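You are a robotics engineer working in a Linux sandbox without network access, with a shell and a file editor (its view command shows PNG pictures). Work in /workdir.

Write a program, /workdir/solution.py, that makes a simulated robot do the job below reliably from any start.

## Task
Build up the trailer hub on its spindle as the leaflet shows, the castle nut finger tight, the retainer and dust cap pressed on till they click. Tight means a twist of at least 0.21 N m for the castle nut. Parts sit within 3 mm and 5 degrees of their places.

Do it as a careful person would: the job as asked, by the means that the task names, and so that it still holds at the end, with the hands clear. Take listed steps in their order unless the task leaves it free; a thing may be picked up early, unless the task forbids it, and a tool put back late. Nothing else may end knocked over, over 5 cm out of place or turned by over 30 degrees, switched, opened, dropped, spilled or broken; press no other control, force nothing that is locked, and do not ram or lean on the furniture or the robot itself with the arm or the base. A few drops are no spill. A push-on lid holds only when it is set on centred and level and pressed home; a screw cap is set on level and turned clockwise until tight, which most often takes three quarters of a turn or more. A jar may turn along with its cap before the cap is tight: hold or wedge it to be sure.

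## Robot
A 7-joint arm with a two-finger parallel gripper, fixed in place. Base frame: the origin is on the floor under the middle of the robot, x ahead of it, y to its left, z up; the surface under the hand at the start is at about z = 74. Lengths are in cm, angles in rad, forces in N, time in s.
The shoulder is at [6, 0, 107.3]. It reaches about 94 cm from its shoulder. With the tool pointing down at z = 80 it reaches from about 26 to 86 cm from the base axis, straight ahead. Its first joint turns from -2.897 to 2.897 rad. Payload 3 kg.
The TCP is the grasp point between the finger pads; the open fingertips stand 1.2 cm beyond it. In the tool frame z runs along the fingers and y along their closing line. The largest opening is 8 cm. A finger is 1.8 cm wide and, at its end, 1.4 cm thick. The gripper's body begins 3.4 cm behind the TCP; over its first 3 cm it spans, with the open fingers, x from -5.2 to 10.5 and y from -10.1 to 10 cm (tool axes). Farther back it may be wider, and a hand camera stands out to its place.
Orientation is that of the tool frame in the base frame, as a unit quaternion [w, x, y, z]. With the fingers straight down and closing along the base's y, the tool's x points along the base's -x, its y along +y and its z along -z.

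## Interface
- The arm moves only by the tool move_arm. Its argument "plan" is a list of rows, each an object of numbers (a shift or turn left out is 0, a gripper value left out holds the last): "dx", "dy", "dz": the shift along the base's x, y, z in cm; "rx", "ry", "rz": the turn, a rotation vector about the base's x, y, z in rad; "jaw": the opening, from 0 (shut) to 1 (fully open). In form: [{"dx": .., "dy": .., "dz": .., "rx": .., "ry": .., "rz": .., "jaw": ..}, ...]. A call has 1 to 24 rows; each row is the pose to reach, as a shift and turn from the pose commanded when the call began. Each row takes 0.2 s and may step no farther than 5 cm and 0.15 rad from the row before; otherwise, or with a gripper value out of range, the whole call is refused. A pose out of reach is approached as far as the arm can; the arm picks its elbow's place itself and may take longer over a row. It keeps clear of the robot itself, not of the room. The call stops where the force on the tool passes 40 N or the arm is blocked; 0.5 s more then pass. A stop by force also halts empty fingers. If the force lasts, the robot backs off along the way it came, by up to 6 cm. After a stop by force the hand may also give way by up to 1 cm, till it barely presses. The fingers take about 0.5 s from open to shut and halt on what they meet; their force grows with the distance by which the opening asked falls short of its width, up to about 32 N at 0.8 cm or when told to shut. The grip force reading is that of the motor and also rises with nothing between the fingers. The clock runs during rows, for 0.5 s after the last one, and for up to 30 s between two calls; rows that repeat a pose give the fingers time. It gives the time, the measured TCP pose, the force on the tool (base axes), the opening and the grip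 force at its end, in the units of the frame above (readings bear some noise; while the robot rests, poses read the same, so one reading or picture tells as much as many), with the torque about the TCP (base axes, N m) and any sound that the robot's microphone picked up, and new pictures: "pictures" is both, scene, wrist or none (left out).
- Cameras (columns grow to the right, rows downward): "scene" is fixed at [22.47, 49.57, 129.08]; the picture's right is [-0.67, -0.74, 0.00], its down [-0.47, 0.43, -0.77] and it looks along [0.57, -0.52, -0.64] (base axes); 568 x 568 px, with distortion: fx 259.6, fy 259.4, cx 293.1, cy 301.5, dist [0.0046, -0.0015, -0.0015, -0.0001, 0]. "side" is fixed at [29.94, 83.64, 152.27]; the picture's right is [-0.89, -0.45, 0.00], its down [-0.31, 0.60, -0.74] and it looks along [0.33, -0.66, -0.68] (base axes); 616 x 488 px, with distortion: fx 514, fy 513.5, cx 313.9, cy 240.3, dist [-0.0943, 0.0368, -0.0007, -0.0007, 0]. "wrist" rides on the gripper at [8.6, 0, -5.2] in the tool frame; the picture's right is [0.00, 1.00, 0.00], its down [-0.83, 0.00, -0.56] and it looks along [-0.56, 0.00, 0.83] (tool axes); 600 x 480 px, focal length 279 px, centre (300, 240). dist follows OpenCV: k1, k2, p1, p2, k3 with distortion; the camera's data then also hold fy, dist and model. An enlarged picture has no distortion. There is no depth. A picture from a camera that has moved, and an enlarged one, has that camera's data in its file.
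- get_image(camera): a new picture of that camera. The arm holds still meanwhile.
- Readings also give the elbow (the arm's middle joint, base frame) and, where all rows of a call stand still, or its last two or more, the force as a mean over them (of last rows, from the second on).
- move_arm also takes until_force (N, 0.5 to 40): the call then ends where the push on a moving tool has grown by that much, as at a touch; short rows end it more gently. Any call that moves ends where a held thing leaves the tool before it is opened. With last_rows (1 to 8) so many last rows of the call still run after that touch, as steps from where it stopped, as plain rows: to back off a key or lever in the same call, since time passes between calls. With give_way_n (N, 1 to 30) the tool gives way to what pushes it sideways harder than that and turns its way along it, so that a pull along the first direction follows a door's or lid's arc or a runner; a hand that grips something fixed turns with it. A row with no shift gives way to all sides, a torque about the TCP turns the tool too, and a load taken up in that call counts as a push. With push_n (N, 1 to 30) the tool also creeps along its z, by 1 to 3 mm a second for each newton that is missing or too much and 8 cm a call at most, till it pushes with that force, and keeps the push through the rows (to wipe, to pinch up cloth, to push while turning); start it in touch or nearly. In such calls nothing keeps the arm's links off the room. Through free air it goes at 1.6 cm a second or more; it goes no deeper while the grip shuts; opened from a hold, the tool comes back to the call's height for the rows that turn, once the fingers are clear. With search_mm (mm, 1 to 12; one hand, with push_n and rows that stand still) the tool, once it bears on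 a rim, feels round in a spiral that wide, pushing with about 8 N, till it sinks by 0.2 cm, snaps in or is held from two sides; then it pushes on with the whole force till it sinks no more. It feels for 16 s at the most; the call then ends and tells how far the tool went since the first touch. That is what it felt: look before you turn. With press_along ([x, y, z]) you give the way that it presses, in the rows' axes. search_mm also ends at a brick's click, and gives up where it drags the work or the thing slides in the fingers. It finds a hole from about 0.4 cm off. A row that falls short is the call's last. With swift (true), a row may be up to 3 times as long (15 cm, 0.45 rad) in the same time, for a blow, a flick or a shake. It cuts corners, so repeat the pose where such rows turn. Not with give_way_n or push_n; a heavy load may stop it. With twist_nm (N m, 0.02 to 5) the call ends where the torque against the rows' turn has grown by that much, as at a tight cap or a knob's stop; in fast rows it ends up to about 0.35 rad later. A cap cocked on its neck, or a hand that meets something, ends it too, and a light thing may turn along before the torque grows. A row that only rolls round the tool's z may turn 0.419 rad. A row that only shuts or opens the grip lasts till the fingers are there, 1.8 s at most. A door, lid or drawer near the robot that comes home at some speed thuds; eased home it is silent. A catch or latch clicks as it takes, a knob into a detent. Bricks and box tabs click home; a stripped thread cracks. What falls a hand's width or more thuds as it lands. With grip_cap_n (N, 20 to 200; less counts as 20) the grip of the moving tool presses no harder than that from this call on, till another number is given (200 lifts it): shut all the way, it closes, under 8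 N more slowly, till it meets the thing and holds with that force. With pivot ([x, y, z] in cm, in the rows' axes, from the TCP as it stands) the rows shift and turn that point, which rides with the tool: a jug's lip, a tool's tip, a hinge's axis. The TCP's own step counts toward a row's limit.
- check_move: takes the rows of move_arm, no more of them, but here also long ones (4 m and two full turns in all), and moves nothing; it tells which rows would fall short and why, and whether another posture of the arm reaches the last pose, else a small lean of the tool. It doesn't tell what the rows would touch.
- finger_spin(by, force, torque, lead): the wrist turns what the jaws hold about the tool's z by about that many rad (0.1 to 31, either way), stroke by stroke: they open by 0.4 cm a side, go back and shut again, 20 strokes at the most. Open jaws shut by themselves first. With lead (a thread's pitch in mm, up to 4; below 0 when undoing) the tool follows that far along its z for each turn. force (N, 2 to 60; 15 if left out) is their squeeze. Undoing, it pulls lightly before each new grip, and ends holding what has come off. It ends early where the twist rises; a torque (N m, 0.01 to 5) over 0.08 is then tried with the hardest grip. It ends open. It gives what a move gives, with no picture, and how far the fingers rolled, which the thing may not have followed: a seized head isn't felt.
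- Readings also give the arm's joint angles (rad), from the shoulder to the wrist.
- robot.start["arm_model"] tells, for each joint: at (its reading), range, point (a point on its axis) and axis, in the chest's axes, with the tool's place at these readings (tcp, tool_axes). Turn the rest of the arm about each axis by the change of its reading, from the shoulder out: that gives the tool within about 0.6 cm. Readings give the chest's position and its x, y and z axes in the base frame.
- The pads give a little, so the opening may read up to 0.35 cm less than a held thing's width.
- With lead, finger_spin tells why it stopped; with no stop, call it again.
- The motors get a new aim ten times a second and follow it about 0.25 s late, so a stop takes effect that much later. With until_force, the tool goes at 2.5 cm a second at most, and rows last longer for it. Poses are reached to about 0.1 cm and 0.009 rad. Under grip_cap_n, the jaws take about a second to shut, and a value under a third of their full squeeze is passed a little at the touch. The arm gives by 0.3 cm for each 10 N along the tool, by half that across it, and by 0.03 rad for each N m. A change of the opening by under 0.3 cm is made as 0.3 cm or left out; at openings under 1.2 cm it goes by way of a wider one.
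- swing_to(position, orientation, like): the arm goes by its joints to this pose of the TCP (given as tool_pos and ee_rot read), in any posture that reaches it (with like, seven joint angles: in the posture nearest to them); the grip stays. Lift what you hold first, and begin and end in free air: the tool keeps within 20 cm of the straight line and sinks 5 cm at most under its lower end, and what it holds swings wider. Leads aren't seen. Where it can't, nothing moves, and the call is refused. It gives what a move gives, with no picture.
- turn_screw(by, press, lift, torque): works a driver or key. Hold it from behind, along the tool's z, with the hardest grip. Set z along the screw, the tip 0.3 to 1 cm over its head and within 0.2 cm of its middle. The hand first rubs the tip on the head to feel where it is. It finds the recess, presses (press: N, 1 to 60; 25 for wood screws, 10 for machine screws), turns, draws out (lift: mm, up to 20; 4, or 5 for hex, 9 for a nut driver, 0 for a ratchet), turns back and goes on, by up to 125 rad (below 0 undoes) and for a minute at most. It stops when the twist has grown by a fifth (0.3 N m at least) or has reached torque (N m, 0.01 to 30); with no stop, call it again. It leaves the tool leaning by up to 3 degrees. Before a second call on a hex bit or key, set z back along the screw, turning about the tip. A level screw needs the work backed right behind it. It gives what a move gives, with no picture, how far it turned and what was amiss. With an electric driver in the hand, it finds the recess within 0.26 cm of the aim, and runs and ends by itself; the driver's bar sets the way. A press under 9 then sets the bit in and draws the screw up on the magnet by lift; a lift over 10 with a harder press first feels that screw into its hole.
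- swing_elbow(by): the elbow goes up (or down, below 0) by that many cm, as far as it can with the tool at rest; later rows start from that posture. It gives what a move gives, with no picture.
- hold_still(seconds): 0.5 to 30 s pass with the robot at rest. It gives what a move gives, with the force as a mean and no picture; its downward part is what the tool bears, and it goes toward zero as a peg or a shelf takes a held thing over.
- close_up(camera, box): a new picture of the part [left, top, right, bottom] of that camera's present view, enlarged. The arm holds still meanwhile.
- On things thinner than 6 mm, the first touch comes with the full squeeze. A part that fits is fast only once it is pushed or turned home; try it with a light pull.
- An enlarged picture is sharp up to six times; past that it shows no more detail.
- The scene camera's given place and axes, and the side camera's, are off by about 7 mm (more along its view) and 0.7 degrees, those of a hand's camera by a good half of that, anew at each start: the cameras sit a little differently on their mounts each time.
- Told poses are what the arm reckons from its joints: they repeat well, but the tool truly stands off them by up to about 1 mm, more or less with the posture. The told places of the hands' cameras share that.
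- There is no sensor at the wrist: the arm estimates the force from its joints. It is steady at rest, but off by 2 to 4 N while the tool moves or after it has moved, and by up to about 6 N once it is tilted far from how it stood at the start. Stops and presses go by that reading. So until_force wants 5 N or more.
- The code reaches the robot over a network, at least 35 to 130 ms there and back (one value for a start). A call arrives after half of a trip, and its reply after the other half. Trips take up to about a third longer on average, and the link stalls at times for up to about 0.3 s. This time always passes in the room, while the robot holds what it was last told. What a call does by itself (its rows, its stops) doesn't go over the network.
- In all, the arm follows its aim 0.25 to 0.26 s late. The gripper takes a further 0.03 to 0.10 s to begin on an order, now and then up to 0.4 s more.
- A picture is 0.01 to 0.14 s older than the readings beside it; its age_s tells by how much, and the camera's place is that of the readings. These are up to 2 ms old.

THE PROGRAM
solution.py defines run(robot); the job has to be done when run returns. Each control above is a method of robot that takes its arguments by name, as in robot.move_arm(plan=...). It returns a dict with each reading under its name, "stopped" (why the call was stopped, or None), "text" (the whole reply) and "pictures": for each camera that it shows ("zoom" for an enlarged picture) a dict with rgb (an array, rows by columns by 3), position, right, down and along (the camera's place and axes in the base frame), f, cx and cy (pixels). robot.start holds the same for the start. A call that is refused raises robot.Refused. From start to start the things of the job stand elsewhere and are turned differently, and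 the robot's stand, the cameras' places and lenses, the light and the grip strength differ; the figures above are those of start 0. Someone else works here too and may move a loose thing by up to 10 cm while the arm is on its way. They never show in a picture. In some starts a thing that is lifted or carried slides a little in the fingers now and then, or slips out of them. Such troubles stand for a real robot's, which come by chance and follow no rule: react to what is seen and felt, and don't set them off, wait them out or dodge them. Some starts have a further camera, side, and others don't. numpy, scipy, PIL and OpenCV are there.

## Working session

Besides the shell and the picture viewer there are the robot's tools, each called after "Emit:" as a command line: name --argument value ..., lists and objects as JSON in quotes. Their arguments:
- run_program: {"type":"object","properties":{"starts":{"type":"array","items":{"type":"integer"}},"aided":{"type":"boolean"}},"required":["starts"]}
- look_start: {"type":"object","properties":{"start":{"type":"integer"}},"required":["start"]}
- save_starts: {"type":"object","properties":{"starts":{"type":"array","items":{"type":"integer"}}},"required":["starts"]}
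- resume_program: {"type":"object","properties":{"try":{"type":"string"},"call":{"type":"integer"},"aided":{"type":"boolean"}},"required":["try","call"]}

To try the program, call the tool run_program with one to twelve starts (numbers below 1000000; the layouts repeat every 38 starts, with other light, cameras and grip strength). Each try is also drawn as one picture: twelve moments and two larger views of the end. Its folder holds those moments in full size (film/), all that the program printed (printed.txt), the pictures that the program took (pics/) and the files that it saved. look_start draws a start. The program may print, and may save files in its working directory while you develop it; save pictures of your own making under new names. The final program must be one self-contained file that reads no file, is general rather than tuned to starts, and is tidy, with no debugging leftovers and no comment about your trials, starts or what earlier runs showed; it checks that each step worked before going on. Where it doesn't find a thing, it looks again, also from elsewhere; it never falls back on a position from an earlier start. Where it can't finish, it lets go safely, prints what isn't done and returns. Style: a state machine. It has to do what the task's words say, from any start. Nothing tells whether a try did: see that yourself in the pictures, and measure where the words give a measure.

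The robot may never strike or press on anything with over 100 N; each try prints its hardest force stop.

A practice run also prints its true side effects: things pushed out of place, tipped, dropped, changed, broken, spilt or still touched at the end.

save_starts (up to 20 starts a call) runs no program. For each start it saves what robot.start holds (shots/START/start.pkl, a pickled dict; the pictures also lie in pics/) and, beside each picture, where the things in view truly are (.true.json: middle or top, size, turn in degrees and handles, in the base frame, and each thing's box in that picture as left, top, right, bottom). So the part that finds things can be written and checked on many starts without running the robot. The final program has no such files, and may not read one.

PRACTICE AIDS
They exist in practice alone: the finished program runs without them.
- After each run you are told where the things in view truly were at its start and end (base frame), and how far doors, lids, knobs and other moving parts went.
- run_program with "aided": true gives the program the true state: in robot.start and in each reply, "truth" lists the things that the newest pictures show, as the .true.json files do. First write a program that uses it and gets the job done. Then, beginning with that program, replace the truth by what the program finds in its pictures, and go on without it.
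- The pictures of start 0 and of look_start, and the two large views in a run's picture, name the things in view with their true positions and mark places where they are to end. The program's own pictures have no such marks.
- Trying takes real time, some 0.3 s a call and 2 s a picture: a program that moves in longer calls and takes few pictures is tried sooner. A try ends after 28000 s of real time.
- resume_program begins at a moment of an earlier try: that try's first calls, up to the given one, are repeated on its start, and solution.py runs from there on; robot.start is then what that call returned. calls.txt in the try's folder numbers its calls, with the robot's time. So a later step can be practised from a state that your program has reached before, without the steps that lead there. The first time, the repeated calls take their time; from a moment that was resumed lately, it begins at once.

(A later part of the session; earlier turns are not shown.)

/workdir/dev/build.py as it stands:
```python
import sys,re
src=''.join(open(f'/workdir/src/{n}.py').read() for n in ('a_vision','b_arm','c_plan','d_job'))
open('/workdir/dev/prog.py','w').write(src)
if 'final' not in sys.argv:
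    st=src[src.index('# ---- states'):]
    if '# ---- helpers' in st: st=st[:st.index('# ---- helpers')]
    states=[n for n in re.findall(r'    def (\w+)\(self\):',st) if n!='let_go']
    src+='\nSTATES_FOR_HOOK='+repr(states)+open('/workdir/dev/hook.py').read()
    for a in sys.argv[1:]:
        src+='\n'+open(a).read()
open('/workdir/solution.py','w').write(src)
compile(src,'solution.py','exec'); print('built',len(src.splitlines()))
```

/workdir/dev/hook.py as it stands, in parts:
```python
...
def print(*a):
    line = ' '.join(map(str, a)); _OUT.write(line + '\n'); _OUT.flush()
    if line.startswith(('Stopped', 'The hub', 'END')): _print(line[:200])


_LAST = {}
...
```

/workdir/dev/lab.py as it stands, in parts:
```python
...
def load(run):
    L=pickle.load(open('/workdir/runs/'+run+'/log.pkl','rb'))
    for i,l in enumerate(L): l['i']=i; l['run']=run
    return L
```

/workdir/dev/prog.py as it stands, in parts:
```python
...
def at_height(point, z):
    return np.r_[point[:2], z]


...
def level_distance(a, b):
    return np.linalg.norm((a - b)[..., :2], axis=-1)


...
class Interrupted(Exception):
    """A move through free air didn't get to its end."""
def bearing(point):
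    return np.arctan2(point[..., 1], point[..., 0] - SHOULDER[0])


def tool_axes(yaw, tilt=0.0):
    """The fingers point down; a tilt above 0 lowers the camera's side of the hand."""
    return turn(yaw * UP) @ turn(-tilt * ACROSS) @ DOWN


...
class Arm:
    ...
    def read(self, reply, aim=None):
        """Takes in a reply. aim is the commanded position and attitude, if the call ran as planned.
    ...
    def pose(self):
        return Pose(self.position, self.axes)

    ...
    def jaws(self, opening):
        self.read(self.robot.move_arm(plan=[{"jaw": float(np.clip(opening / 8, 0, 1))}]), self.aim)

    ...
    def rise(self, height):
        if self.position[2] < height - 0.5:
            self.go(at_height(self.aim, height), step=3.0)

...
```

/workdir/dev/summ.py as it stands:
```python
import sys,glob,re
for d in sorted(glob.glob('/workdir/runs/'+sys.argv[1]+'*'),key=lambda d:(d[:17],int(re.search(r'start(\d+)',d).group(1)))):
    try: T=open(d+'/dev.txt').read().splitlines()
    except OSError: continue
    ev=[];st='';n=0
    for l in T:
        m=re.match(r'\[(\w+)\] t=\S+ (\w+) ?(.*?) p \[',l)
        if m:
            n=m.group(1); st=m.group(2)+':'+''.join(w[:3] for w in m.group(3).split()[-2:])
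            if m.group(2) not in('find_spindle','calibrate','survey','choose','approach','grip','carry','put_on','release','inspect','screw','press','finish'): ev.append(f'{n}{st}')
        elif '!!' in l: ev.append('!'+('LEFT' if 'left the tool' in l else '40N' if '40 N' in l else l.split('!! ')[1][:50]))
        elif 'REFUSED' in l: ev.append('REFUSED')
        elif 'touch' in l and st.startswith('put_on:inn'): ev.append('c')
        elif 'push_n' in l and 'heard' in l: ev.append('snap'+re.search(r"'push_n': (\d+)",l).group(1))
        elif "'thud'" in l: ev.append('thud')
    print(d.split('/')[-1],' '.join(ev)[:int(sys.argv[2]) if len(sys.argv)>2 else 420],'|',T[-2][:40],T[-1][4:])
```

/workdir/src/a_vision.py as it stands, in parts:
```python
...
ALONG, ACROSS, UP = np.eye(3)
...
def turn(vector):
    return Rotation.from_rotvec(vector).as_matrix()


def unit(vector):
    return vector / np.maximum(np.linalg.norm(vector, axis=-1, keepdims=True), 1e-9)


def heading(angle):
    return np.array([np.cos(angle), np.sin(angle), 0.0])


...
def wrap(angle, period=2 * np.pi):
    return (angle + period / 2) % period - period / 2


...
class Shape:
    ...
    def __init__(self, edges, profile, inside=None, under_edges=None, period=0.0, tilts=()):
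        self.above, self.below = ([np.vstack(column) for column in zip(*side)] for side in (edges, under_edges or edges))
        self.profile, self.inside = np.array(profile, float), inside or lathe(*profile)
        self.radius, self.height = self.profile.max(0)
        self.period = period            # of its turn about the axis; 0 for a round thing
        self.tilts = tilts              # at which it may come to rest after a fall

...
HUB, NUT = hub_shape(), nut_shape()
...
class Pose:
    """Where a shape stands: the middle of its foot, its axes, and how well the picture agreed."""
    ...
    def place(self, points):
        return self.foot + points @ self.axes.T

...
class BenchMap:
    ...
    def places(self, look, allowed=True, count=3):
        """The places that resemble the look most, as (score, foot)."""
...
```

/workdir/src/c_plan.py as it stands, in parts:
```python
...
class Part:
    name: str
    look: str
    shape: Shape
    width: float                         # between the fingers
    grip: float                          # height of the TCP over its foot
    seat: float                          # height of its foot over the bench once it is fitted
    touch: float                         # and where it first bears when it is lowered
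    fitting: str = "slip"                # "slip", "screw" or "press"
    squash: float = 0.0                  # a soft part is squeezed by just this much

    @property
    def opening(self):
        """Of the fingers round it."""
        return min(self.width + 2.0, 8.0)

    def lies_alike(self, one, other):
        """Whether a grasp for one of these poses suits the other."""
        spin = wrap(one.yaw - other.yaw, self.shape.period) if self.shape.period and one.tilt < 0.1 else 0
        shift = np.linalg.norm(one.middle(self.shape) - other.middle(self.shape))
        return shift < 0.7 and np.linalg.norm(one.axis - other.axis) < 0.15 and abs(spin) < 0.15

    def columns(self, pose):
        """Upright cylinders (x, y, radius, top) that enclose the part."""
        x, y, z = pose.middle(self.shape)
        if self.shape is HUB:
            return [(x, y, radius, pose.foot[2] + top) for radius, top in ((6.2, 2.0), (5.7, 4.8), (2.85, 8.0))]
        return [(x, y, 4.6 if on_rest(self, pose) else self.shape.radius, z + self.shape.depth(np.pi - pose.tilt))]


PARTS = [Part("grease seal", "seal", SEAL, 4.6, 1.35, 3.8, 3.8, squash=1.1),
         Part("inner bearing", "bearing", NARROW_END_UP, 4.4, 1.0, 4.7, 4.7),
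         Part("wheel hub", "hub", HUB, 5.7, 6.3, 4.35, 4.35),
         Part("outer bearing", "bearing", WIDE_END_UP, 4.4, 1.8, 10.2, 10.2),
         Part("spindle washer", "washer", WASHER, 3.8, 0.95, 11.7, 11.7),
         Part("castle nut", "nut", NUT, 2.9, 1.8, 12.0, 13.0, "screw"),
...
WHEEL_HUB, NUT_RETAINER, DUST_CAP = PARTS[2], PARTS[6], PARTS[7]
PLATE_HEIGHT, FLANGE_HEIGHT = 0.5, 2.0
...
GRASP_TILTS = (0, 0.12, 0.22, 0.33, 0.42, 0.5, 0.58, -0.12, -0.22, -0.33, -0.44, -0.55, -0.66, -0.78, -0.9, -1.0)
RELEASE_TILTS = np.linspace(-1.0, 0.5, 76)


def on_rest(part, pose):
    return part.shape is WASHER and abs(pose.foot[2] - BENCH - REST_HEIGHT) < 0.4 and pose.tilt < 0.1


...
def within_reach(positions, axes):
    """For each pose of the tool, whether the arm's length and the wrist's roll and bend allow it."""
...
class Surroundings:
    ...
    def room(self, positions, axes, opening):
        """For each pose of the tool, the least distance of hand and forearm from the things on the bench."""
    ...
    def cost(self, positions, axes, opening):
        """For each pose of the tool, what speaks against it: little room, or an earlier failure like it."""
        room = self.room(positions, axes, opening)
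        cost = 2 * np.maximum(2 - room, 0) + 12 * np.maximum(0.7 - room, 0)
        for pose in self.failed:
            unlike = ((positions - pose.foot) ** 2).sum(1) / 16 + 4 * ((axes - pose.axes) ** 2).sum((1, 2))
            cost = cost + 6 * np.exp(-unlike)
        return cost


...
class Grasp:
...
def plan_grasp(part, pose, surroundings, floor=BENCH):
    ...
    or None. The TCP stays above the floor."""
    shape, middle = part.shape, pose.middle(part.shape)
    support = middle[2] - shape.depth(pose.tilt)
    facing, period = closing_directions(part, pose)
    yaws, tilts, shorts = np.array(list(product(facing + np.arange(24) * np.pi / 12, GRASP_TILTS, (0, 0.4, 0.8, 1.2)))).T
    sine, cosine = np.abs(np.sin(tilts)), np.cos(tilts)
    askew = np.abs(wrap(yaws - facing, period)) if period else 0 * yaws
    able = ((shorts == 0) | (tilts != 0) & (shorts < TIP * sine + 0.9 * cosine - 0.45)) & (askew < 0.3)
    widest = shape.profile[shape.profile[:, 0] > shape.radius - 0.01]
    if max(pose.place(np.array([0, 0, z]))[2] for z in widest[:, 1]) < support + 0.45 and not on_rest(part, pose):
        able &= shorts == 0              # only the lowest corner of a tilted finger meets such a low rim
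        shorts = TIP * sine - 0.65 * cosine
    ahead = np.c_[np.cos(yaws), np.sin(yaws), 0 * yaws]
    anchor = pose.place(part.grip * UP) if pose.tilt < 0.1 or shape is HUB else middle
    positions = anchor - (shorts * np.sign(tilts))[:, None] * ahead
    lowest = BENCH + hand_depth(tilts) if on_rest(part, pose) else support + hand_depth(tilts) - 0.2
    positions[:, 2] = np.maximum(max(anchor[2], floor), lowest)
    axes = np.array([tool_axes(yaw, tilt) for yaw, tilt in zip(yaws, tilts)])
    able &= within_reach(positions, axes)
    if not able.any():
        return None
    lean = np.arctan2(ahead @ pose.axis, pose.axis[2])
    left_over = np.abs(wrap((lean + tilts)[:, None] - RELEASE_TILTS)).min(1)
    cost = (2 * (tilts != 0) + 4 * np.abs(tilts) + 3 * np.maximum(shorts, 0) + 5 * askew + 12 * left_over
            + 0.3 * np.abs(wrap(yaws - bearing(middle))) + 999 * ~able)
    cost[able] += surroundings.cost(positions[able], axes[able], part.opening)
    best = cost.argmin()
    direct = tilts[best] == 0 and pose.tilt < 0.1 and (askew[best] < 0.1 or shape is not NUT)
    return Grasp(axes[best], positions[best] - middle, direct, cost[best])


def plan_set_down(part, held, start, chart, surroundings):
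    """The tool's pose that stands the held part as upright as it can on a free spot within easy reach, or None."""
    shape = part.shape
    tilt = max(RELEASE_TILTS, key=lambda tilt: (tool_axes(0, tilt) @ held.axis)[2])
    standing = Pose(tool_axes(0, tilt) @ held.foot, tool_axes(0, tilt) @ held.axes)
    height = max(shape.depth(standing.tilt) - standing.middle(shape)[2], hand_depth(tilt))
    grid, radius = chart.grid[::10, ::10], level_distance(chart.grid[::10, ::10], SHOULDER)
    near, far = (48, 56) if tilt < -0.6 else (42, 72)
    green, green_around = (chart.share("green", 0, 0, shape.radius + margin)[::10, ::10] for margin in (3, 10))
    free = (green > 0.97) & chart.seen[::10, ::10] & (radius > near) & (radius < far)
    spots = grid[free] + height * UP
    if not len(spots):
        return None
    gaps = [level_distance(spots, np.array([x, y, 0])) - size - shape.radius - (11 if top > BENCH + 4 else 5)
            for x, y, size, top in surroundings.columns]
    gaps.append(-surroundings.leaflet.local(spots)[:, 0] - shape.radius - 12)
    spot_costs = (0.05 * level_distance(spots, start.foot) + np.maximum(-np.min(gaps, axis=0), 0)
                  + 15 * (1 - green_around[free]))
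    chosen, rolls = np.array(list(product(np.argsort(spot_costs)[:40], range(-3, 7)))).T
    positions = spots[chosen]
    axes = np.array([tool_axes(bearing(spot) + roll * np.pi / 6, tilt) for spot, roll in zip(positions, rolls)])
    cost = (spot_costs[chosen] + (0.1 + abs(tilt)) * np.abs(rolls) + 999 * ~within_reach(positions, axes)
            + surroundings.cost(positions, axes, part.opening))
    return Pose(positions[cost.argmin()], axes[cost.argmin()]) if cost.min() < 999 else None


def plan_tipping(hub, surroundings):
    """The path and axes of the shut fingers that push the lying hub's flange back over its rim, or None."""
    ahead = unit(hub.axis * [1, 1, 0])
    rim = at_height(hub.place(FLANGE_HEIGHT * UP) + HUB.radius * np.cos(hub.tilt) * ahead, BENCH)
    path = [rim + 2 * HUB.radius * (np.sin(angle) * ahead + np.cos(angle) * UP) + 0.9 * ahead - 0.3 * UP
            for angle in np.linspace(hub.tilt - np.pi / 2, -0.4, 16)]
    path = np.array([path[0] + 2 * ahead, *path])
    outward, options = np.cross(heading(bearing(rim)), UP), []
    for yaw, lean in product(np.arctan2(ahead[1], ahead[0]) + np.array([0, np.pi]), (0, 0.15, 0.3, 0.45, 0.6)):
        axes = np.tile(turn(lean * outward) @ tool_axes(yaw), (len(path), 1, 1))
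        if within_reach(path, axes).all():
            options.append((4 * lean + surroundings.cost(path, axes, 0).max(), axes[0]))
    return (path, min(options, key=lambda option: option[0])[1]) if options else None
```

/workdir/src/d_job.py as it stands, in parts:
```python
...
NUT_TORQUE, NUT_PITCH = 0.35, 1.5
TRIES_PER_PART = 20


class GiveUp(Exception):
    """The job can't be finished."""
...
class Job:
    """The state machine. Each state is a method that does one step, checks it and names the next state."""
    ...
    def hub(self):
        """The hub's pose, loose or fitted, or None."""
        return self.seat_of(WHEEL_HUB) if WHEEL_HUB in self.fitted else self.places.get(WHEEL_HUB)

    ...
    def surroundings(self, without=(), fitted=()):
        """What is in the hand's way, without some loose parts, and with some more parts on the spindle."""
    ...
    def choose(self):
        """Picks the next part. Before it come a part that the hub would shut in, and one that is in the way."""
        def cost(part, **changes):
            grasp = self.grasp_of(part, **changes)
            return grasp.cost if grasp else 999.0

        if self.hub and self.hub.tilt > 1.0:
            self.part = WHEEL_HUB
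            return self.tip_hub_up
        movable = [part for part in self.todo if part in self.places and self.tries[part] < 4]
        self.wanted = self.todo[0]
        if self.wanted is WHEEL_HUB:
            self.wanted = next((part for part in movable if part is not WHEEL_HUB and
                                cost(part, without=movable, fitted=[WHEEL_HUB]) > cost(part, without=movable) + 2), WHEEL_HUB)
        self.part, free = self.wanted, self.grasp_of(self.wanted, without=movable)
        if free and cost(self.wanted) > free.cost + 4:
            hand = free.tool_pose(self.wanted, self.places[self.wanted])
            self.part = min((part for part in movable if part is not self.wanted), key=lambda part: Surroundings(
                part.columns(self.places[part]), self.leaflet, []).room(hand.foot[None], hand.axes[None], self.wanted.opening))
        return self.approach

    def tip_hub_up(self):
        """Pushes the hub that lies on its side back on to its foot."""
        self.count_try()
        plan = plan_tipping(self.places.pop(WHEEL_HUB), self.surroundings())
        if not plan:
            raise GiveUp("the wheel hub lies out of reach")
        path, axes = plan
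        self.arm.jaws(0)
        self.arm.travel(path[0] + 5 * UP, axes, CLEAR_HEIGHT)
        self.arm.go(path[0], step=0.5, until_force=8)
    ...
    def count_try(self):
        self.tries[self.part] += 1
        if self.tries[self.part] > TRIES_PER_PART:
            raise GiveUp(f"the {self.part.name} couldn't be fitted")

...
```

```bash
cd /workdir && cat > dev/o_drop.py <<'EOF'

_RNG=[None]; _DROPPED=set(); DROP_P=0.7; SEED=1
_carry=Job.carry
def _dropping(self):
    a=self.arm
    if _RNG[0] is None: _RNG[0]=np.random.default_rng(int(abs(self.spindle.foot[0]*1000+self.eye.mount[0]*1e5))+SEED)
    g=_RNG[0]
    if self.part not in _DROPPED:
        _DROPPED.add(self.part)
        if g.random()<(0.25 if self.part is WHEEL_HUB else DROP_P):
            h=self.carrying_height; a.rise(h); f=g.uniform(0.2,1.0)
            goal=a.position+f*(at_height(self.spindle.foot,h)-a.position)
            way=goal-a.position; n=int(np.linalg.norm(way)/4)+3
            rows=[dict(zip(('dx','dy','dz'),map(float,way*k/n))) for k in range(1,n+1)]
            rows[-2]['jaw']=min(1.0,(self.part.width+1.5)/8)
            a.read(self.robot.move_arm(plan=rows)); a.jaws(0)
            print(f'   !! Interrupted DROP{level_distance(a.position,self.spindle.foot):.0f}')
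            raise Interrupted('test')
    return _carry(self)
Job.carry=_dropping
EOF
python dev/build.py dev/o_drop.py; sed -i "s/l.split('!! ')\[1\]\[:50\]/l.split('!! ')[1].replace('Interrupted ','')[:50]/" dev/summ.py
```

```text
built 1583
```

Emit:
run_program --starts '[43,51,52,53]' --aided true

```text
start 43: the program ran to its end; ended at 1403 s after 536 calls; force stops 0; side effects: none; picture: runs/055_start43/film.png
truly, at the start (base frame, cm): grease seal middle [57.5, 43.0, 74.4], turned -35.0 degrees; taper bearing middle [74.3, 48.7, 74.7], turned 77.0 degrees; wheel hub middle [72.7, 35.6, 78.0], turned 163.0 degrees; taper bearing middle [47.2, 4.4, 74.8], turned 101.0 degrees; spindle washer middle [56.7, -8.6, 75.7], turned 71.0 degrees; castle nut middle [60.9, -19.3, 74.9], turned 131.0 degrees; nut retainer middle [80.3, 10.0, 74.5], turned 47.0 degrees; dust cap middle [48.6, 19.0, 75.6], turned -47.0 degrees; washer rest middle [56.7, -8.6, 74.8], turned -19.0 degrees
truly, at the end (base frame, cm): grease seal middle [63.0, 20.0, 78.2], turned 23.0 degrees; taper bearing middle [63.0, 20.0, 79.5], turned 90.0 degrees; wheel hub middle [63.0, 19.9, 82.4], turned 109.0 degrees; taper bearing middle [63.0, 20.0, 85.0], turned 114.0 degrees; spindle washer middle [63.0, 20.0, 85.9], turned 111.0 degrees; castle nut middle [63.0, 20.0, 86.9], turned 158.0 degrees; nut retainer middle [84.3, 13.4, 75.6], turned 12.0 degrees; dust cap middle [48.6, 19.0, 75.6], turned -47.0 degrees
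Stopped: the nut retainer couldn't be fitted. Not fitted: nut retainer, dust cap.
END t 1403.3 calls 536 pictures 157 cpu 563

start 51: the program ran to its end; ended at 753 s after 385 calls; force stops 0; side effects: none; picture: runs/055_start51/film.png
truly, at the start (base frame, cm): grease seal middle [52.6, 20.4, 74.4], turned -19.0 degrees; taper bearing middle [62.0, 13.9, 74.7], turned -26.0 degrees; wheel hub middle [74.6, 23.5, 78.0], turned 106.0 degrees; taper bearing middle [49.8, -18.8, 74.8], turned 53.0 degrees; spindle washer middle [64.7, -32.5, 75.7], turned 79.0 degrees; castle nut middle [66.9, -12.5, 74.9], turned 57.0 degrees; nut retainer middle [79.6, -26.2, 74.5], turned 142.0 degrees; dust cap middle [75.5, -10.3, 75.6], turned 158.0 degrees
truly, at the end (base frame, cm): grease seal middle [63.0, 0.0, 78.2], turned -46.0 degrees; taper bearing middle [63.0, 0.0, 79.5], turned -67.0 degrees; wheel hub middle [62.9, 0.0, 82.4], turned 90.0 degrees; taper bearing middle [63.0, 0.0, 85.0], turned 22.0 degrees; spindle washer middle [63.0, 0.0, 85.9], turned 92.0 degrees; castle nut middle [63.0, 0.0, 86.9], turned -43.0 degrees; nut retainer middle [63.0, 0.0, 88.0], turned 36.0 degrees; dust cap middle [62.9, 0.0, 87.4], turned 102.0 degrees; leaflet middle [95.0, 1.3, 87.3], turned -88.0 degrees
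The hub is built up.
END t 752.7 calls 385 pictures 95 cpu 91

start 52: the program ran to its end; ended at 1028 s after 518 calls; force stops 0; side effects: hub outer was dropped, not set down; hub nut was dropped, not set down; picture: runs/055_start52/film.png
truly, at the start (base frame, cm): grease seal middle [55.6, 35.5, 74.4], turned -74.0 degrees; taper bearing middle [79.9, 24.6, 74.7], turned -159.0 degrees; wheel hub middle [73.3, 37.9, 78.0], turned -127.0 degrees; taper bearing middle [58.7, -0.2, 74.8], turned 125.0 degrees; spindle washer middle [69.2, -3.9, 75.7], turned 106.0 degrees; castle nut middle [51.1, 20.2, 74.9], turned -121.0 degrees; nut retainer middle [70.5, 10.0, 74.5], turned -119.0 degrees; dust cap middle [37.9, 0.0, 75.6], turned 163.0 degrees
truly, at the end (base frame, cm): grease seal middle [63.0, 20.0, 78.2], turned -86.0 degrees; taper bearing middle [63.0, 20.0, 79.5], turned -135.0 degrees; wheel hub middle [63.0, 20.1, 82.4], turned -161.0 degrees; taper bearing middle [63.0, 20.0, 85.0], turned 8.0 degrees; spindle washer middle [63.0, 20.0, 85.9], turned 59.0 degrees; castle nut middle [63.0, 20.0, 86.9], turned -81.0 degrees; nut retainer middle [63.0, 20.0, 88.0], turned 160.0 degrees; dust cap middle [63.0, 20.1, 87.4], turned 174.0 degrees; leaflet middle [95.4, 19.5, 87.3], turned -92.0 degrees; washer rest middle [69.2, -3.9, 74.8], turned 16.0 degrees
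The hub is built up.
END t 1027.8 calls 518 pictures 126 cpu 181

start 53: the program ran to its end; ended at 985 s after 501 calls; force stops 2, the hardest at 40 N; side effects: hub body was dropped, not set down; hub outer was dropped, not set down; hub inner was dropped, not set down; hub nut was dropped, not set down; picture: runs/055_start53/film.png
truly, at the start (base frame, cm): grease seal middle [46.6, 38.4, 74.4], turned 101.0 degrees; taper bearing middle [72.8, 32.5, 74.7], turned -28.0 degrees; wheel hub middle [53.2, 21.0, 78.0], turned 45.0 degrees; taper bearing middle [51.1, 2.8, 74.8], turned 68.0 degrees; spindle washer middle [60.1, 3.0, 75.7], turned 119.0 degrees; castle nut middle [74.0, 25.6, 74.9], turned 44.0 degrees; nut retainer middle [71.2, 11.6, 74.5], turned -52.0 degrees; dust cap middle [70.8, -2.7, 75.6], turned -162.0 degrees
truly, at the end (base frame, cm): grease seal middle [63.0, 20.0, 78.2], turned 75.0 degrees; taper bearing middle [63.0, 20.0, 79.5], turned -22.0 degrees; wheel hub middle [63.0, 20.1, 82.3], turned 111.0 degrees; taper bearing middle [63.0, 20.1, 85.0], turned 28.0 degrees; spindle washer middle [63.0, 20.1, 85.9], turned 66.0 degrees; castle nut middle [63.0, 20.0, 86.9], turned 146.0 degrees; nut retainer middle [63.0, 20.0, 88.0], turned -146.0 degrees; dust cap middle [63.0, 20.0, 87.4], turned -137.0 degrees; washer rest middle [60.1, 3.0, 74.8], turned 29.0 degrees; leaflet middle [91.8, 20.2, 87.3], turned -85.0 degrees
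The hub is built up.
END t 985.2 calls 501 pictures 130 cpu 182
```

```bash
cd /workdir; python dev/summ.py 055 1300
```

```text
055_start43 thud !DROP8 48recover:gresea 67set_down:whehub 96recover:gresea 96set_down:gresea thud !LEFT 118recover:gresea 157set_down:innbea !LEFT 158recover:innbea 173set_down:innbea thud !DROP27 197recover:innbea thud !LEFT 214recover:innbea c c thud !LEFT 335recover:casnut !DROP2 377recover:nutret !stopped in row 7: the force on the tool changed by 422recover:nutret !stopped in row 3: the force on the tool changed by 438recover:nutret !stopped in row 11: the force on the tool changed b 450recover:nutret !the fingers met something 468recover:nutret !stopped in row 10: the force on the tool changed b 484recover:nutret !stopped in row 10: the force on the tool changed b 500recover:nutret !stopped in row 11: the arm was blocked (forearm on 517recover:nutret !stopped in row 12: the force on the tool changed b 529recover:nutret !GiveUp the nut retainer couldn't be fitted | Stopped: the nut retainer couldn't be fi t 1403.3 calls 536 pictures 157 cpu 563
055_start51 83set_down:casnut thud !DROP11 131recover:outbea thud !DROP9 193recover:casnut 209set_down:casnut thud !DROP6 258recover:nutret 283set_down:duscap 304set_down:nutret snap30 thud !DROP15 356recover:duscap snap20 | The hub is built up. t 752.7 calls 385 pictures 95 cpu 91
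055_start52 60set_down:whehub 104set_down:casnut 125set_down:nutret !DROP0 172recover:outbea 198set_down:spiwas 219set_down:outbea thud !LEFT 221recover:outbea 238set_down:outbea 262set_down:outbea thud !DROP11 308recover:spiwas thud !DROP7 349recover:casnut 365set_down:casnut !LEFT 388recover:casnut thud !LEFT 404recover:casnut thud !LEFT 420recover:casnut snap30 thud !DROP20 489recover:duscap snap20 | The hub is built up. t 1027.8 calls 518 pictures 126 cpu 181
055_start53 thud !DROP10 63recover:innbea 101set_down:nutret thud !DROP7 125recover:whehub !LEFT 140recover:whehub thud !DROP5 181recover:outbea 208set_down:outbea !LEFT 231recover:outbea thud !DROP5 272recover:spiwas 297set_down:spiwas 348set_down:casnut thud !DROP10 374recover:casnut 389set_down:casnut snap20 469recover:duscap snap30 | The hub is built up. t 985.2 calls 501 pictures 130 cpu 182
```

```bash
cd /workdir && awk '/DROP/{c++} 1' runs/055_start43/dev.txt | grep -n "" | sed -n '/retainer/,$p' | grep -v "choose" | awk '/approach nut retainer/{f=1} f' | head -60 | cut -c1-170
```

```text
232:[364] t=725.7 approach nut retainer p [ 38.9   19.92 110.02] op 5.22
233:    fit[99] RETAINER [80.18  9.89 74.  ] tilt 0.0 m 0.88 err [-0.12 -0.11  0.02] true tilt 0
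234:    grasp roll -0.00 tilt -0.00 shift [0.   0.   0.83] cost 1.1 direct True
235:[368] t=731.9 grip nut retainer p [80.03  9.93 82.42] op 5.22
236:    fit[100] RETAINER [80.17  9.9  73.96] tilt 0.0 m 0.92 err [-0.13 -0.1  -0.02] true tilt 0
237:   !! Interrupted DROP2
238:[377] t=746.1 recover nut retainer p [64.29 19.16 92.21] op 0.0 held [-0.02  0.    1.36] [-0. -0. -1.]
239:[379] t=748.1 inspect nut retainer p [64.27 19.18 93.12] op 5.57
240:    fit[101] RETAINER [63.02 19.86 87.2 ] tilt 0.6 m 0.28 err [-21.27   6.46  12.12] true tilt 90
241:    fit[102] RETAINER [61.58 19.51 88.22] tilt 6.5 m 0.42 err [-22.76   6.06  13.14] true tilt 90
242:    fit[103] RETAINER [62.89 19.81 87.23] tilt 1.2 m 0.30 err [-21.41   6.42  12.15] true tilt 90
243:    fit[104] RETAINER [62.97 18.74 87.92] tilt 9.6 m 0.41 err [-21.31   5.26  12.83] true tilt 90
244:    fit[105] RETAINER [62.87 19.81 87.47] tilt 0.9 m 0.32 err [-21.43   6.42  12.39] true tilt 90
245:    fit[106] RETAINER [62.1  21.11 88.31] tilt 5.7 m 0.39 err [-22.21   7.75  13.23] true tilt 90
246:[388] t=780.6 survey nut retainer p [62.98 19.9  94.12] op 5.57
247:    fit[108] RETAINER [84.5  12.84 73.99] tilt 0.0 m 0.33 err [ 0.2  -0.56 -1.09] true tilt 90
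248:    fit[109] RETAINER [84.47 12.83 74.  ] tilt 0.0 m 0.25 err [ 0.17 -0.57 -1.08] true tilt 90
249:    fallen[109] RETAINER [83.88 13.8  75.71] tilt 90.2 m 0.93 err [-0.31 -0.11  0.11] true tilt 90
251:[393] t=795.8 approach nut retainer p [ 38.94  19.95 110.04] op 5.57
252:    fit[110] RETAINER [84.57 13.77 73.96] tilt 0.0 m 0.21 err [ 0.27  0.37 -1.12] true tilt 90
253:    fallen[110] RETAINER [85.52 13.93 75.26] tilt 87.2 m 0.55 err [ 1.74  0.46 -0.31] true tilt 90
254:    grasp roll 1.87 tilt -0.66 shift [-0.37  0.71  0.  ] cost 88.2 direct False
255:[397] t=825.6 survey nut retainer p [83.59 13.95 82.65] op 5.28
256:    fit[112] RETAINER [84.57 12.78 74.  ] tilt 0.0 m 0.28 err [ 0.27 -0.62 -1.08] true tilt 90
257:    fit[113] RETAINER [84.49 12.83 74.  ] tilt 0.0 m 0.26 err [ 0.19 -0.57 -1.08] true tilt 90
258:    fallen[113] RETAINER [84.14 12.76 75.72] tilt 89.6 m 0.75 err [-0.27 -0.14  0.12] true tilt 90
260:[402] t=842.9 approach nut retainer p [ 38.9   19.91 109.98] op 5.28
261:    fit[114] RETAINER [84.96 12.17 74.01] tilt 0.0 m 0.26 err [ 0.66 -1.23 -1.07] true tilt 90
262:    fallen[114] RETAINER [84.08 13.94 75.6 ] tilt 89.8 m 0.98 err [-0.11  0.03  0.  ] true tilt 90
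263:    fit[115] RETAINER [85.13 13.81 73.98] tilt 0.0 m 0.16 err [ 0.83  0.41 -1.1 ] true tilt 90
264:    fallen[115] RETAINER [85.66 15.26 75.62] tilt 87.8 m 0.59 err [1.88 1.78 0.04] true tilt 90
265:    grasp roll 1.86 tilt -0.66 shift [-0.36  0.71  0.  ] cost 97.9 direct False
266:[411] t=890.8 survey nut retainer p [83.84 14.12 82.64] op 5.28
267:    fit[117] RETAINER [84.55 12.84 74.  ] tilt 0.0 m 0.29 err [ 0.25 -0.56 -1.08] true tilt 90
268:    fit[118] RETAINER [84.54 12.83 74.01] tilt 0.0 m 0.34 err [ 0.24 -0.57 -1.07] true tilt 90
269:    fallen[118] RETAINER [83.91 13.79 75.69] tilt 90.2 m 0.91 err [-0.28 -0.11  0.09] true tilt 90
271:[417] t=911.0 approach nut retainer p [ 38.92  19.94 110.02] op 5.28
272:    fit[119] RETAINER [85.16 11.95 74.01] tilt 0.0 m 0.23 err [ 0.86 -1.45 -1.07] true tilt 90
273:    fallen[119] RETAINER [84.07 13.95 75.62] tilt 89.8 m 0.97 err [-0.12  0.04  0.02] true tilt 90
274:    grasp roll -1.27 tilt 0.58 shift [-0.37  0.71  0.  ] cost 95.7 direct False
275:[421] t=929.6 grip nut retainer p [83.66 14.02 82.64] op 5.28
276:      422 move_arm {'until_force': 8} p [83.76, 14.11, 80.34] F [0.1, -1.6, 0.0] op 5.28 {"row 7: touch; the commanded pose now lies on the row's line, as far 
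277:   !! Interrupted stopped in row 7: the force on the tool changed by as much as was asked; the commanded pose now lies on the row's line, as far along as the tool got
278:[422] t=951.8 recover nut retainer p [83.76 14.11 80.34] op 5.28
279:[424] t=954.2 survey nut retainer p [83.71 14.09 93.09] op 5.57
280:    fit[121] RETAINER [84.45 12.67 74.  ] tilt 0.0 m 0.21 err [ 0.15 -0.73 -1.08] true tilt 90
281:    fit[122] RETAINER [84.6  12.85 74.01] tilt 0.0 m 0.29 err [ 0.3  -0.55 -1.07] true tilt 90
282:    fallen[122] RETAINER [84.17 12.79 75.66] tilt 90.1 m 0.77 err [-0.24 -0.1   0.06] true tilt 90
284:[428] t=957.5 approach nut retainer p [ 38.94  19.82 109.95] op 5.57
285:    fit[123] RETAINER [84.91 12.2  74.1 ] tilt 0.0 m 0.32 err [ 0.61 -1.2  -0.98] true tilt 90
286:    fallen[123] RETAINER [84.09 13.91 75.61] tilt 89.7 m 0.98 err [-0.1   0.    0.02] true tilt 90
287:    fit[124] RETAINER [84.37 14.36 74.03] tilt 0.0 m 0.20 err [ 0.07  0.96 -1.05] true tilt 90
288:    fallen[124] RETAINER [84.13 13.76 75.66] tilt 90.1 m 0.95 err [-0.06 -0.15  0.06] true tilt 90
289:    grasp roll 1.35 tilt 0.12 shift [0. 0. 0.] cost 101.7 direct False
290:[437] t=1006.3 grip nut retainer p [84.21 13.44 82.62] op 5.28
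291:      438 move_arm {'until_force': 8} p [84.31, 13.35, 82.21] F [0.6, -1.0, 0.7] op 5.28 {"row 3: touch; the commanded pose now lies on the row's line, as far 
292:   !! Interrupted stopped in row 3: the force on the tool changed by as much as was asked; the commanded pose now lies on the row's line, as far along as the tool got
293:[438] t=1014.8 recover nut retainer p [84.31 13.35 82.21] op 5.28
294:[440] t=1017.5 survey nut retainer p [84.14 13.4  93.19] op 5.57
295:    fit[126] RETAINER [84.39 12.89 73.99] tilt 0.0 m 0.25 err [ 0.09 -0.51 -1.09] true tilt 90
```

```bash
cd /workdir && python - <<'EOF'
p='src/c_plan.py'; s=open(p).read()
s=s[:s.index('def plan_tipping')]+'''def plan_tipping(shape, pose, surroundings):
    """The path and axes of the shut fingers that push a lying part over its rim on to its foot, or None."""
    ahead = unit(pose.axis * [1, 1, 0])
    down = shape.radius * (np.cos(pose.tilt) * ahead - np.sin(pose.tilt) * UP)
    rim = pose.place(shape.widest.min() * UP) + down
    edge = pose.place((FLANGE_HEIGHT if shape is HUB else shape.height) * UP) - down
    angles = np.linspace(0, pose.tilt + 0.2 - np.arctan(2 * shape.radius / shape.height), 16)
    path = [rim + turn(angle * np.cross(ahead, UP)) @ (edge - rim) + 0.9 * ahead + 0.2 * UP for angle in angles]
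    path = np.array([path[0] + 2 * ahead, *path])
    outward, options = np.cross(heading(bearing(rim)), UP), []
    for askew, lean in product(np.arange(12) * np.pi / 6, (0, 0.15, 0.3, 0.45, 0.6)):
        axes = np.tile(turn(lean * outward) @ tool_axes(np.arctan2(ahead[1], ahead[0]) + askew), (len(path), 1, 1))
        if within_reach(path, axes).all():
            cost = 4 * lean + 3 * abs(wrap(askew, np.pi / 2)) + surroundings.cost(path, axes, 0).max()
            options.append((cost, axes[0]))
    cost, axes = min(options, key=lambda option: option[0], default=(NO_WAY, None))
    return (path, axes) if cost < NO_WAY else None
'''
s=s.replace('''    widest = shape.profile[shape.profile[:, 0] > shape.radius - 0.01]
    if max(pose.place(np.array([0, 0, z]))[2] for z in widest[:, 1]) < support + 0.45 and not on_rest(part, pose):
''','''    if pose.place(np.outer(shape.widest, UP))[:, 2].max() < support + 0.45 and not on_rest(part, pose):
''')
s=s.replace("cost = 2 * np.maximum(2 - room, 0) + 12 * np.maximum(0.7 - room, 0)","cost = 2 * np.maximum(2 - room, 0) + 12 * np.maximum(0.7 - room, 0) + NO_WAY * (room < -2.5)")
s=s.replace('''    if not able.any():
        return None
    lean =''','''    lean =''')
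s=s.replace("+ 999 * ~able)","+ NO_WAY * ~able)").replace("999 * ~within_reach","NO_WAY * ~within_reach").replace("cost.min() < 999","cost.min() < NO_WAY")
s=s.replace("    return Grasp(axes[best], positions[best] - middle, direct, cost[best])","    return Grasp(axes[best], positions[best] - middle, direct, cost[best]) if cost[best] < NO_WAY else None")
s=s.replace("RELEASE_TILTS = np.linspace(-1.0, 0.5, 76)\n","RELEASE_TILTS = np.linspace(-1.0, 0.5, 76)\nNO_WAY = 999.0                           # the cost of a pose that the hand can't take\n")
open(p,'w').write(s)
p='src/a_vision.py'; s=open(p).read()
s=s.replace('''        self.radius, self.height = self.profile.max(0)
''','''        self.radius, self.height = self.profile.max(0)
        self.widest = self.profile[self.profile[:, 0] == self.radius, 1]    # the heights at which it has that radius
''')
s=s.replace('''    @property
    def yaw(self):''','''    @property
    def lying(self):
        return np.sin(self.tilt) > 0.8

    @property
    def yaw(self):''')
open(p,'w').write(s)
p='src/d_job.py'; s=open(p).read()
s=s.replace('''            return grasp.cost if grasp else 999.0

        if self.hub and self.hub.tilt > 1.0:
            self.part = WHEEL_HUB
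            return self.tip_hub_up
''','''            return grasp.cost if grasp else NO_WAY

        if self.hub and self.hub.lying:
            self.part = WHEEL_HUB
            return self.tip_up
''')
s=s.replace('''        return self.approach

    def tip_hub_up(self):
        """Pushes the hub that lies on its side back on to its foot."""
        self.count_try()
        plan = plan_tipping(self.places.pop(WHEEL_HUB), self.surroundings())
        if not plan:
            raise GiveUp("the wheel hub lies out of reach")
        path, axes = plan
        self.arm.jaws(0)
''','''        return self.tip_up if self.places[self.part].lying and cost(self.part) > TIPPING_COST else self.approach

    def tip_up(self):
        """Pushes a part that lies on its side and is hard to grip back on to its foot."""
        self.count_try()
        plan = plan_tipping(self.part.shape, self.places.pop(self.part), self.surroundings())
        if not plan:
            raise GiveUp(f"the {self.part.name} lies out of reach")
        path, axes = plan
        self.failed.append(Pose(path[0], axes))
        self.arm.jaws(0)
''')
s=s.replace("TRIES_PER_PART = 20\n","TRIES_PER_PART = 20\nTIPPING_COST = 15.0                      # a lying part is pushed upright if gripping it costs more\n")
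open(p,'w').write(s)
EOF
python dev/build.py; python - <<'EOF'
import sys; sys.path.insert(0,'/workdir/dev')
import numpy as np, prog as P
print({n:getattr(P,n).widest for n in ('HUB','NUT','SEAL','CAP','WASHER','RETAINER','NARROW_END_UP','WIDE_END_UP')})
S=P.Surroundings([],P.Pose(np.array([85.45,20,74.])),[])
print(S.room(np.zeros((0,3)),np.zeros((0,3,3)),4))
EOF
grep -n "recover\|DROP\|LEFT\|left the" runs/042_start40/dev.txt | head -5 | cut -c1-150
```

```text
built 1571
{'HUB': array([1.3 , 2.05]), 'NUT': array([0.  , 1.29]), 'SEAL': array([0. , 0.9]), 'CAP': array([0.6, 0.8]), 'WASHER': array([0. , 0.3]), 'RETAINER': array([0.  , 1.04]), 'NARROW_END_UP': array([0. , 0.2]), 'WIDE_END_UP': array([1.3, 1.4])}
[]
58:      84 move_arm {} p [85.74, 24.78, 87.24] F [1.1, -0.8, 0.1] op 0.0 {'row 4: the held thing left the tool'}
59:   !! Interrupted stopped in row 4: the held thing left the tool; the commanded pose is now the measured one
60:[84] t=115.4 recover castle nut p [85.74 24.78 87.24] op 0.0 held [0.41 0.   1.74] [-0.22 -0.   -0.98]
80:      121 move_arm {} p [67.35, 49.82, 96.05] F [0.6, -1.8, 0.4] op 0.36 {'row 3: the held thing left the tool', 'heard': 'thud'}
81:   !! Interrupted stopped in row 3: the held thing left the tool; the commanded pose is now the measured one
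```

Emit:
resume_program --try "042_start40" --call 122 --aided true

```text
start 40: the program ran to its end; ended at 731 s after 256 calls; force stops 0; side effects: none; picture: runs/056_start40/film.png
truly, at the start (base frame, cm): grease seal middle [55.1, 32.2, 74.4], turned 101.0 degrees; taper bearing middle [62.5, 47.6, 74.7], turned -86.0 degrees; wheel hub middle [76.5, 46.9, 78.0], turned -140.0 degrees; taper bearing middle [70.5, 10.1, 74.8], turned 80.0 degrees; spindle washer middle [52.8, 9.9, 75.7], turned 76.0 degrees; castle nut middle [85.8, 24.8, 74.9], turned 39.0 degrees; nut retainer middle [83.3, 14.3, 74.5], turned -83.0 degrees; dust cap middle [58.4, 40.2, 75.6], turned 18.0 degrees; washer rest middle [52.8, 9.9, 74.8], turned -14.0 degrees
truly, at the end (base frame, cm): grease seal middle [68.0, 30.0, 78.2], turned 92.0 degrees; taper bearing middle [68.0, 30.0, 79.5], turned -90.0 degrees; wheel hub middle [68.0, 30.0, 82.3], turned -155.0 degrees; taper bearing middle [67.9, 30.0, 85.0], turned 90.0 degrees; spindle washer middle [68.0, 30.0, 85.9], turned 116.0 degrees; castle nut middle [68.0, 30.0, 86.9], turned 32.0 degrees; nut retainer middle [68.0, 30.0, 88.0], turned -69.0 degrees; dust cap middle [68.0, 30.0, 87.4], turned 82.0 degrees; leaflet middle [99.6, 31.5, 87.3], turned -90.0 degrees; washer rest middle [52.8, 9.9, 74.8], turned -14.0 degrees
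The hub is built up.
END t 730.9 calls 256 pictures 84 cpu 101
```

```bash
cd /workdir && python dev/summ.py 056 900; grep -v "choose" runs/056_start40/dev.txt | grep -n "" | sed -n '9,75p' | grep -i "hub\|tip\|move_arm" | cut -c1-170 | head -40
```

```text
056_start40 43hunt:gresea 70hunt:gresea 77tip_up:whehub 104set_down:whehub snap30 snap10 | The hub is built up. t 730.9 calls 256 pictures 84 cpu 101
14:    fit[13] HUB [80.94 39.49 74.  ] tilt 0.0 m 0.09 err [-1.36  0.59 -0.4 ] true tilt 120
15:    fit[14] HUB [90.92 18.1  74.  ] tilt 0.0 m 0.08 err [  8.62 -20.8   -0.4 ] true tilt 120
16:    fit[15] HUB [89.17 23.22 74.  ] tilt 0.0 m 0.09 err [  6.87 -15.68  -0.4 ] true tilt 120
21:    fit[19] HUB [80.97 39.51 74.  ] tilt 0.0 m 0.10 err [-1.33  0.61 -0.4 ] true tilt 120
22:    fallen[19] HUB [80.11 41.7  80.4 ] tilt 119.6 m 0.92 err [-0.07  0.04  0.02] true tilt 120
23:    fit[21] HUB [84.69 40.99 74.  ] tilt 0.0 m 0.14 err [ 2.39  2.09 -0.4 ] true tilt 120
24:    fit[23] HUB [84.5  38.39 74.01] tilt 0.0 m 0.04 err [ 2.2  -0.51 -0.39] true tilt 120
37:    fit[36] HUB [81.04 39.49 73.98] tilt 0.0 m 0.07 err [-1.26  0.59 -0.42] true tilt 120
38:    fit[38] HUB [84.76 41.03 74.01] tilt 0.0 m 0.08 err [ 2.46  2.13 -0.39] true tilt 120
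39:    fit[40] HUB [80.43 41.4  73.97] tilt 0.0 m 0.09 err [-1.87  2.5  -0.43] true tilt 120
45:    fit[47] HUB [81.08 39.5  73.97] tilt 0.0 m 0.13 err [-1.22  0.6  -0.43] true tilt 120
46:[77] t=325.6 tip_up wheel hub p [ 43.98  30.04 110.04] op 8.0
47:[84] t=346.1 survey wheel hub p [74.53 48.93 93.1 ] op 8.0
48:    fit[49] HUB [77.97 49.23 74.  ] tilt 0.0 m 0.80 err [-0.03 -0.07 -0.  ] true tilt 0
49:[88] t=350.1 approach wheel hub p [ 43.97  30.07 110.06] op 8.0
50:    fit[50] HUB [77.99 49.25 73.97] tilt 0.0 m 0.81 err [-0.01 -0.05 -0.03] true tilt 0
51:    fit[51] HUB [77.99 49.26 73.98] tilt 0.0 m 0.97 err [-0.01 -0.04 -0.02] true tilt 0
53:[98] t=372.0 grip wheel hub p [77.97 49.21 87.23] op 7.7
54:    fit[52] HUB [77.97 49.27 73.95] tilt 0.0 m 0.84 err [-0.03 -0.03 -0.05] true tilt 0
55:[104] t=381.9 set_down wheel hub p [77.89 49.29 82.15] op 5.7 held [ 2.56 -0.01  5.67] [-0.4   0.   -0.91]
56:      108 move_arm {'until_force': 6.0} p [48.28, 54.4, 80.18] F [0.4, -2.4, -3.3] op 5.7 {"row 15: touch; the commanded pose now lies on the row's line, as far
57:[111] t=395.0 survey wheel hub p [47.52 53.46 82.95] op 8.0
58:    fit[54] HUB [48.32 54.4  73.98] tilt 0.0 m 0.88 err [ 0.02 -0.1  -0.02] true tilt 0
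59:[115] t=399.3 approach wheel hub p [ 43.98  30.05 109.96] op 8.0
60:    fit[55] HUB [48.34 54.42 73.97] tilt 0.0 m 0.89 err [ 0.04 -0.08 -0.03] true tilt 0
62:[119] t=407.3 grip wheel hub p [48.35 54.41 87.28] op 7.7
63:    fit[56] HUB [48.31 54.42 73.97] tilt 0.0 m 0.96 err [ 0.01 -0.08 -0.03] true tilt 0
64:[125] t=416.8 carry wheel hub p [48.33 54.41 82.25] op 5.7 held [-0.    0.02  6.3 ] [-0. -0. -1.]
65:    fit[57] HUB [68.   29.97 90.1 ] tilt 0.3 m 0.95 err [ 0.   -0.06 -0.1 ] true tilt 0
66:[128] t=420.7 put_on wheel hub p [68.02 29.92 96.41] op 5.7 held [-0.    0.05  6.31] [ 0. -0. -1.]
67:      132 move_arm {'until_force': 6} p [68.01, 29.98, 84.58] F [3.6, 0.1, -2.9] op 5.7 {"row 2: touch; the commanded pose now lies on the row's line, as far 
68:[132] t=433.2 release wheel hub p [68.01 29.98 84.58] op 5.7 held [-0.    0.05  6.31] [ 0. -0. -1.]
69:[134] t=434.9 inspect wheel hub p [68.01 29.98 84.59] op 8.0
70:    fit[58] HUB [67.97 29.97 78.31] tilt 0.4 m 0.90 err [-0.   -0.03 -0.09] true tilt 0
71:[137] t=437.4 survey wheel hub p [68.01 29.96 94.12] op 8.0
```

```bash
cd /workdir && cat > dev/resume.py <<'EOF'
"""resume.py RUN CALL STATE [extra overrides]: dev build that restores the job's knowledge as at that call."""
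import sys,pickle,subprocess,numpy as np
run,call,state=sys.argv[1],int(sys.argv[2]),sys.argv[3]
L=pickle.load(open(f'/workdir/runs/{run}/log.pkl','rb'))
e=next((e for e in L if e['n']>=call),L[-1])
A=lambda x:'np.array(%r)'%np.asarray(x).tolist()
src=f'''
def _restore(self):
    self.eye.mount[:]={A(e['mount'])}
    self.spindle=Pose({A(e['spindle'][0])},{A(e['spindle'][1])})
    self.leaflet=Pose({A(e['leaflet'])},self.spindle.axes)
    self.todo=[PARTS[k] for k in {e['todo']}]; self.wanted=self.todo[0]; self.part=PARTS[{e['part']}]
    self.places={{{', '.join(f'PARTS[{k}]:Pose({A(f)},{A(a)})' for k,(f,a) in e['places'].items())}}}
    self.posture=np.array({next(x for x in L if x['state'].startswith('survey'))['joints']['joint angles']})
    _LAST['job']=self
    return self.{state}
Job.find_spindle=_restore
'''
open('/tmp/o_resume.py','w').write(src)
subprocess.run(['python','/workdir/dev/build.py','/tmp/o_resume.py',*sys.argv[4:]])
EOF
python dev/resume.py 055_start43 388 survey
```

```text
Traceback (most recent call last):
  File "/workdir/dev/resume.py", line 14, in <module>
    self.posture=np.array({next(x for x in L if x['state'].startswith('survey'))['joints']['joint angles']})
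                           ~~~~^^^^^^^^^^^^^^^^^^^^^^^^^^^^^^^^^^^^^^^^^^^^^^^^^
  File "/workdir/dev/resume.py", line 14, in <genexpr>
    self.posture=np.array({next(x for x in L if x['state'].startswith('survey'))['joints']['joint angles']})
                                                ^^^^^^^^^^^^^^^^^^^^^
AttributeError: 'NoneType' object has no attribute 'startswith'
```

Emit:
resume_program --try "055_start43" --call 388 --aided true

```text
start 43: the program ran to its end; ended at 2835 s after 419 calls; force stops 0; side effects: none; picture: runs/057_start43/film.png
truly, at the start (base frame, cm): grease seal middle [57.5, 43.0, 74.4], turned -35.0 degrees; taper bearing middle [74.3, 48.7, 74.7], turned 77.0 degrees; wheel hub middle [72.7, 35.6, 78.0], turned 163.0 degrees; taper bearing middle [47.2, 4.4, 74.8], turned 101.0 degrees; spindle washer middle [56.7, -8.6, 75.7], turned 71.0 degrees; castle nut middle [60.9, -19.3, 74.9], turned 131.0 degrees; nut retainer middle [80.3, 10.0, 74.5], turned 47.0 degrees; dust cap middle [48.6, 19.0, 75.6], turned -47.0 degrees; washer rest middle [56.7, -8.6, 74.8], turned -19.0 degrees
truly, at the end (base frame, cm): grease seal middle [63.0, 20.0, 78.2], turned 23.0 degrees; taper bearing middle [63.0, 20.0, 79.5], turned 90.0 degrees; wheel hub middle [63.0, 19.9, 82.4], turned 109.0 degrees; taper bearing middle [63.0, 20.0, 85.0], turned 114.0 degrees; spindle washer middle [63.0, 20.0, 85.9], turned 111.0 degrees; castle nut middle [63.0, 20.0, 86.9], turned 158.0 degrees; nut retainer middle [84.3, 13.4, 75.6], turned 12.0 degrees; dust cap middle [48.6, 19.0, 75.6], turned -47.0 degrees; leaflet middle [95.4, 11.1, 87.3], turned -87.0 degrees; washer rest middle [56.7, -8.6, 74.8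], turned -19.0 degrees
Stopped: the grease seal wasn't found. Not fitted: grease seal, inner bearing, wheel hub, outer bearing, spindle washer, castle nut, nut retainer, dust cap.
END t 2834.6 calls 419 pictures 330 cpu 1788
```

```bash
cd /workdir && sed -i "s/if x\['state'\].startswith('survey')/if (x['state'] or '').startswith('survey')/" dev/resume.py && python dev/resume.py 055_start43 388 survey && tail -12 solution.py | cut -c1-160
```

```text
built 1583


def _restore(self):
    self.eye.mount[:]=np.array([-0.05388917572548435, 0.06960317801903718, 0.004498688225920687, -0.001090907805726137, -0.0004744734000833359, 0.00702792055286
    self.spindle=Pose(np.array([62.93782347772202, 19.91607147341329, 74.0]),np.array([[0.9999999287587599, -0.00037746850865564804, 0.0], [0.000377468508655648
    self.leaflet=Pose(np.array([85.18782189260443, 19.92447014773088, 74.0]),self.spindle.axes)
    self.todo=[PARTS[k] for k in [6, 7]]; self.wanted=self.todo[0]; self.part=PARTS[6]
    self.places={PARTS[7]:Pose(np.array([48.4775836702566, 18.856400259604797, 74.07833365385578]),np.array([[1.0, 0.0, 0.0], [0.0, 1.0, 0.0], [0.0, 0.0, 1.0]])
    self.posture=np.array([0.199, -0.557, 0.307, 2.515, 0.171, 1.164, 0.394])
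    _LAST['job']=self
    return self.survey
Job.find_spindle=_restore
```

Emit:
resume_program --try "055_start43" --call 388 --aided true

```text
start 43: the program ran to its end; ended at 975 s after 96 calls; force stops 0; side effects: none; picture: runs/058_start43/film.png
truly, at the start (base frame, cm): grease seal middle [57.5, 43.0, 74.4], turned -35.0 degrees; taper bearing middle [74.3, 48.7, 74.7], turned 77.0 degrees; wheel hub middle [72.7, 35.6, 78.0], turned 163.0 degrees; taper bearing middle [47.2, 4.4, 74.8], turned 101.0 degrees; spindle washer middle [56.7, -8.6, 75.7], turned 71.0 degrees; castle nut middle [60.9, -19.3, 74.9], turned 131.0 degrees; nut retainer middle [80.3, 10.0, 74.5], turned 47.0 degrees; dust cap middle [48.6, 19.0, 75.6], turned -47.0 degrees; washer rest middle [56.7, -8.6, 74.8], turned -19.0 degrees
truly, at the end (base frame, cm): wheel hub middle [63.0, 20.0, 82.4], turned 113.0 degrees; spindle washer middle [62.9, 20.0, 85.9], turned 115.0 degrees; castle nut middle [63.0, 20.0, 86.9], turned 162.0 degrees; nut retainer middle [63.0, 20.0, 88.0], turned 155.0 degrees; dust cap middle [62.9, 20.0, 87.4], turned -44.0 degrees; leaflet middle [95.4, 11.1, 87.3], turned -87.0 degrees
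The hub is built up.
END t 975.3 calls 96 pictures 20 cpu 52
```

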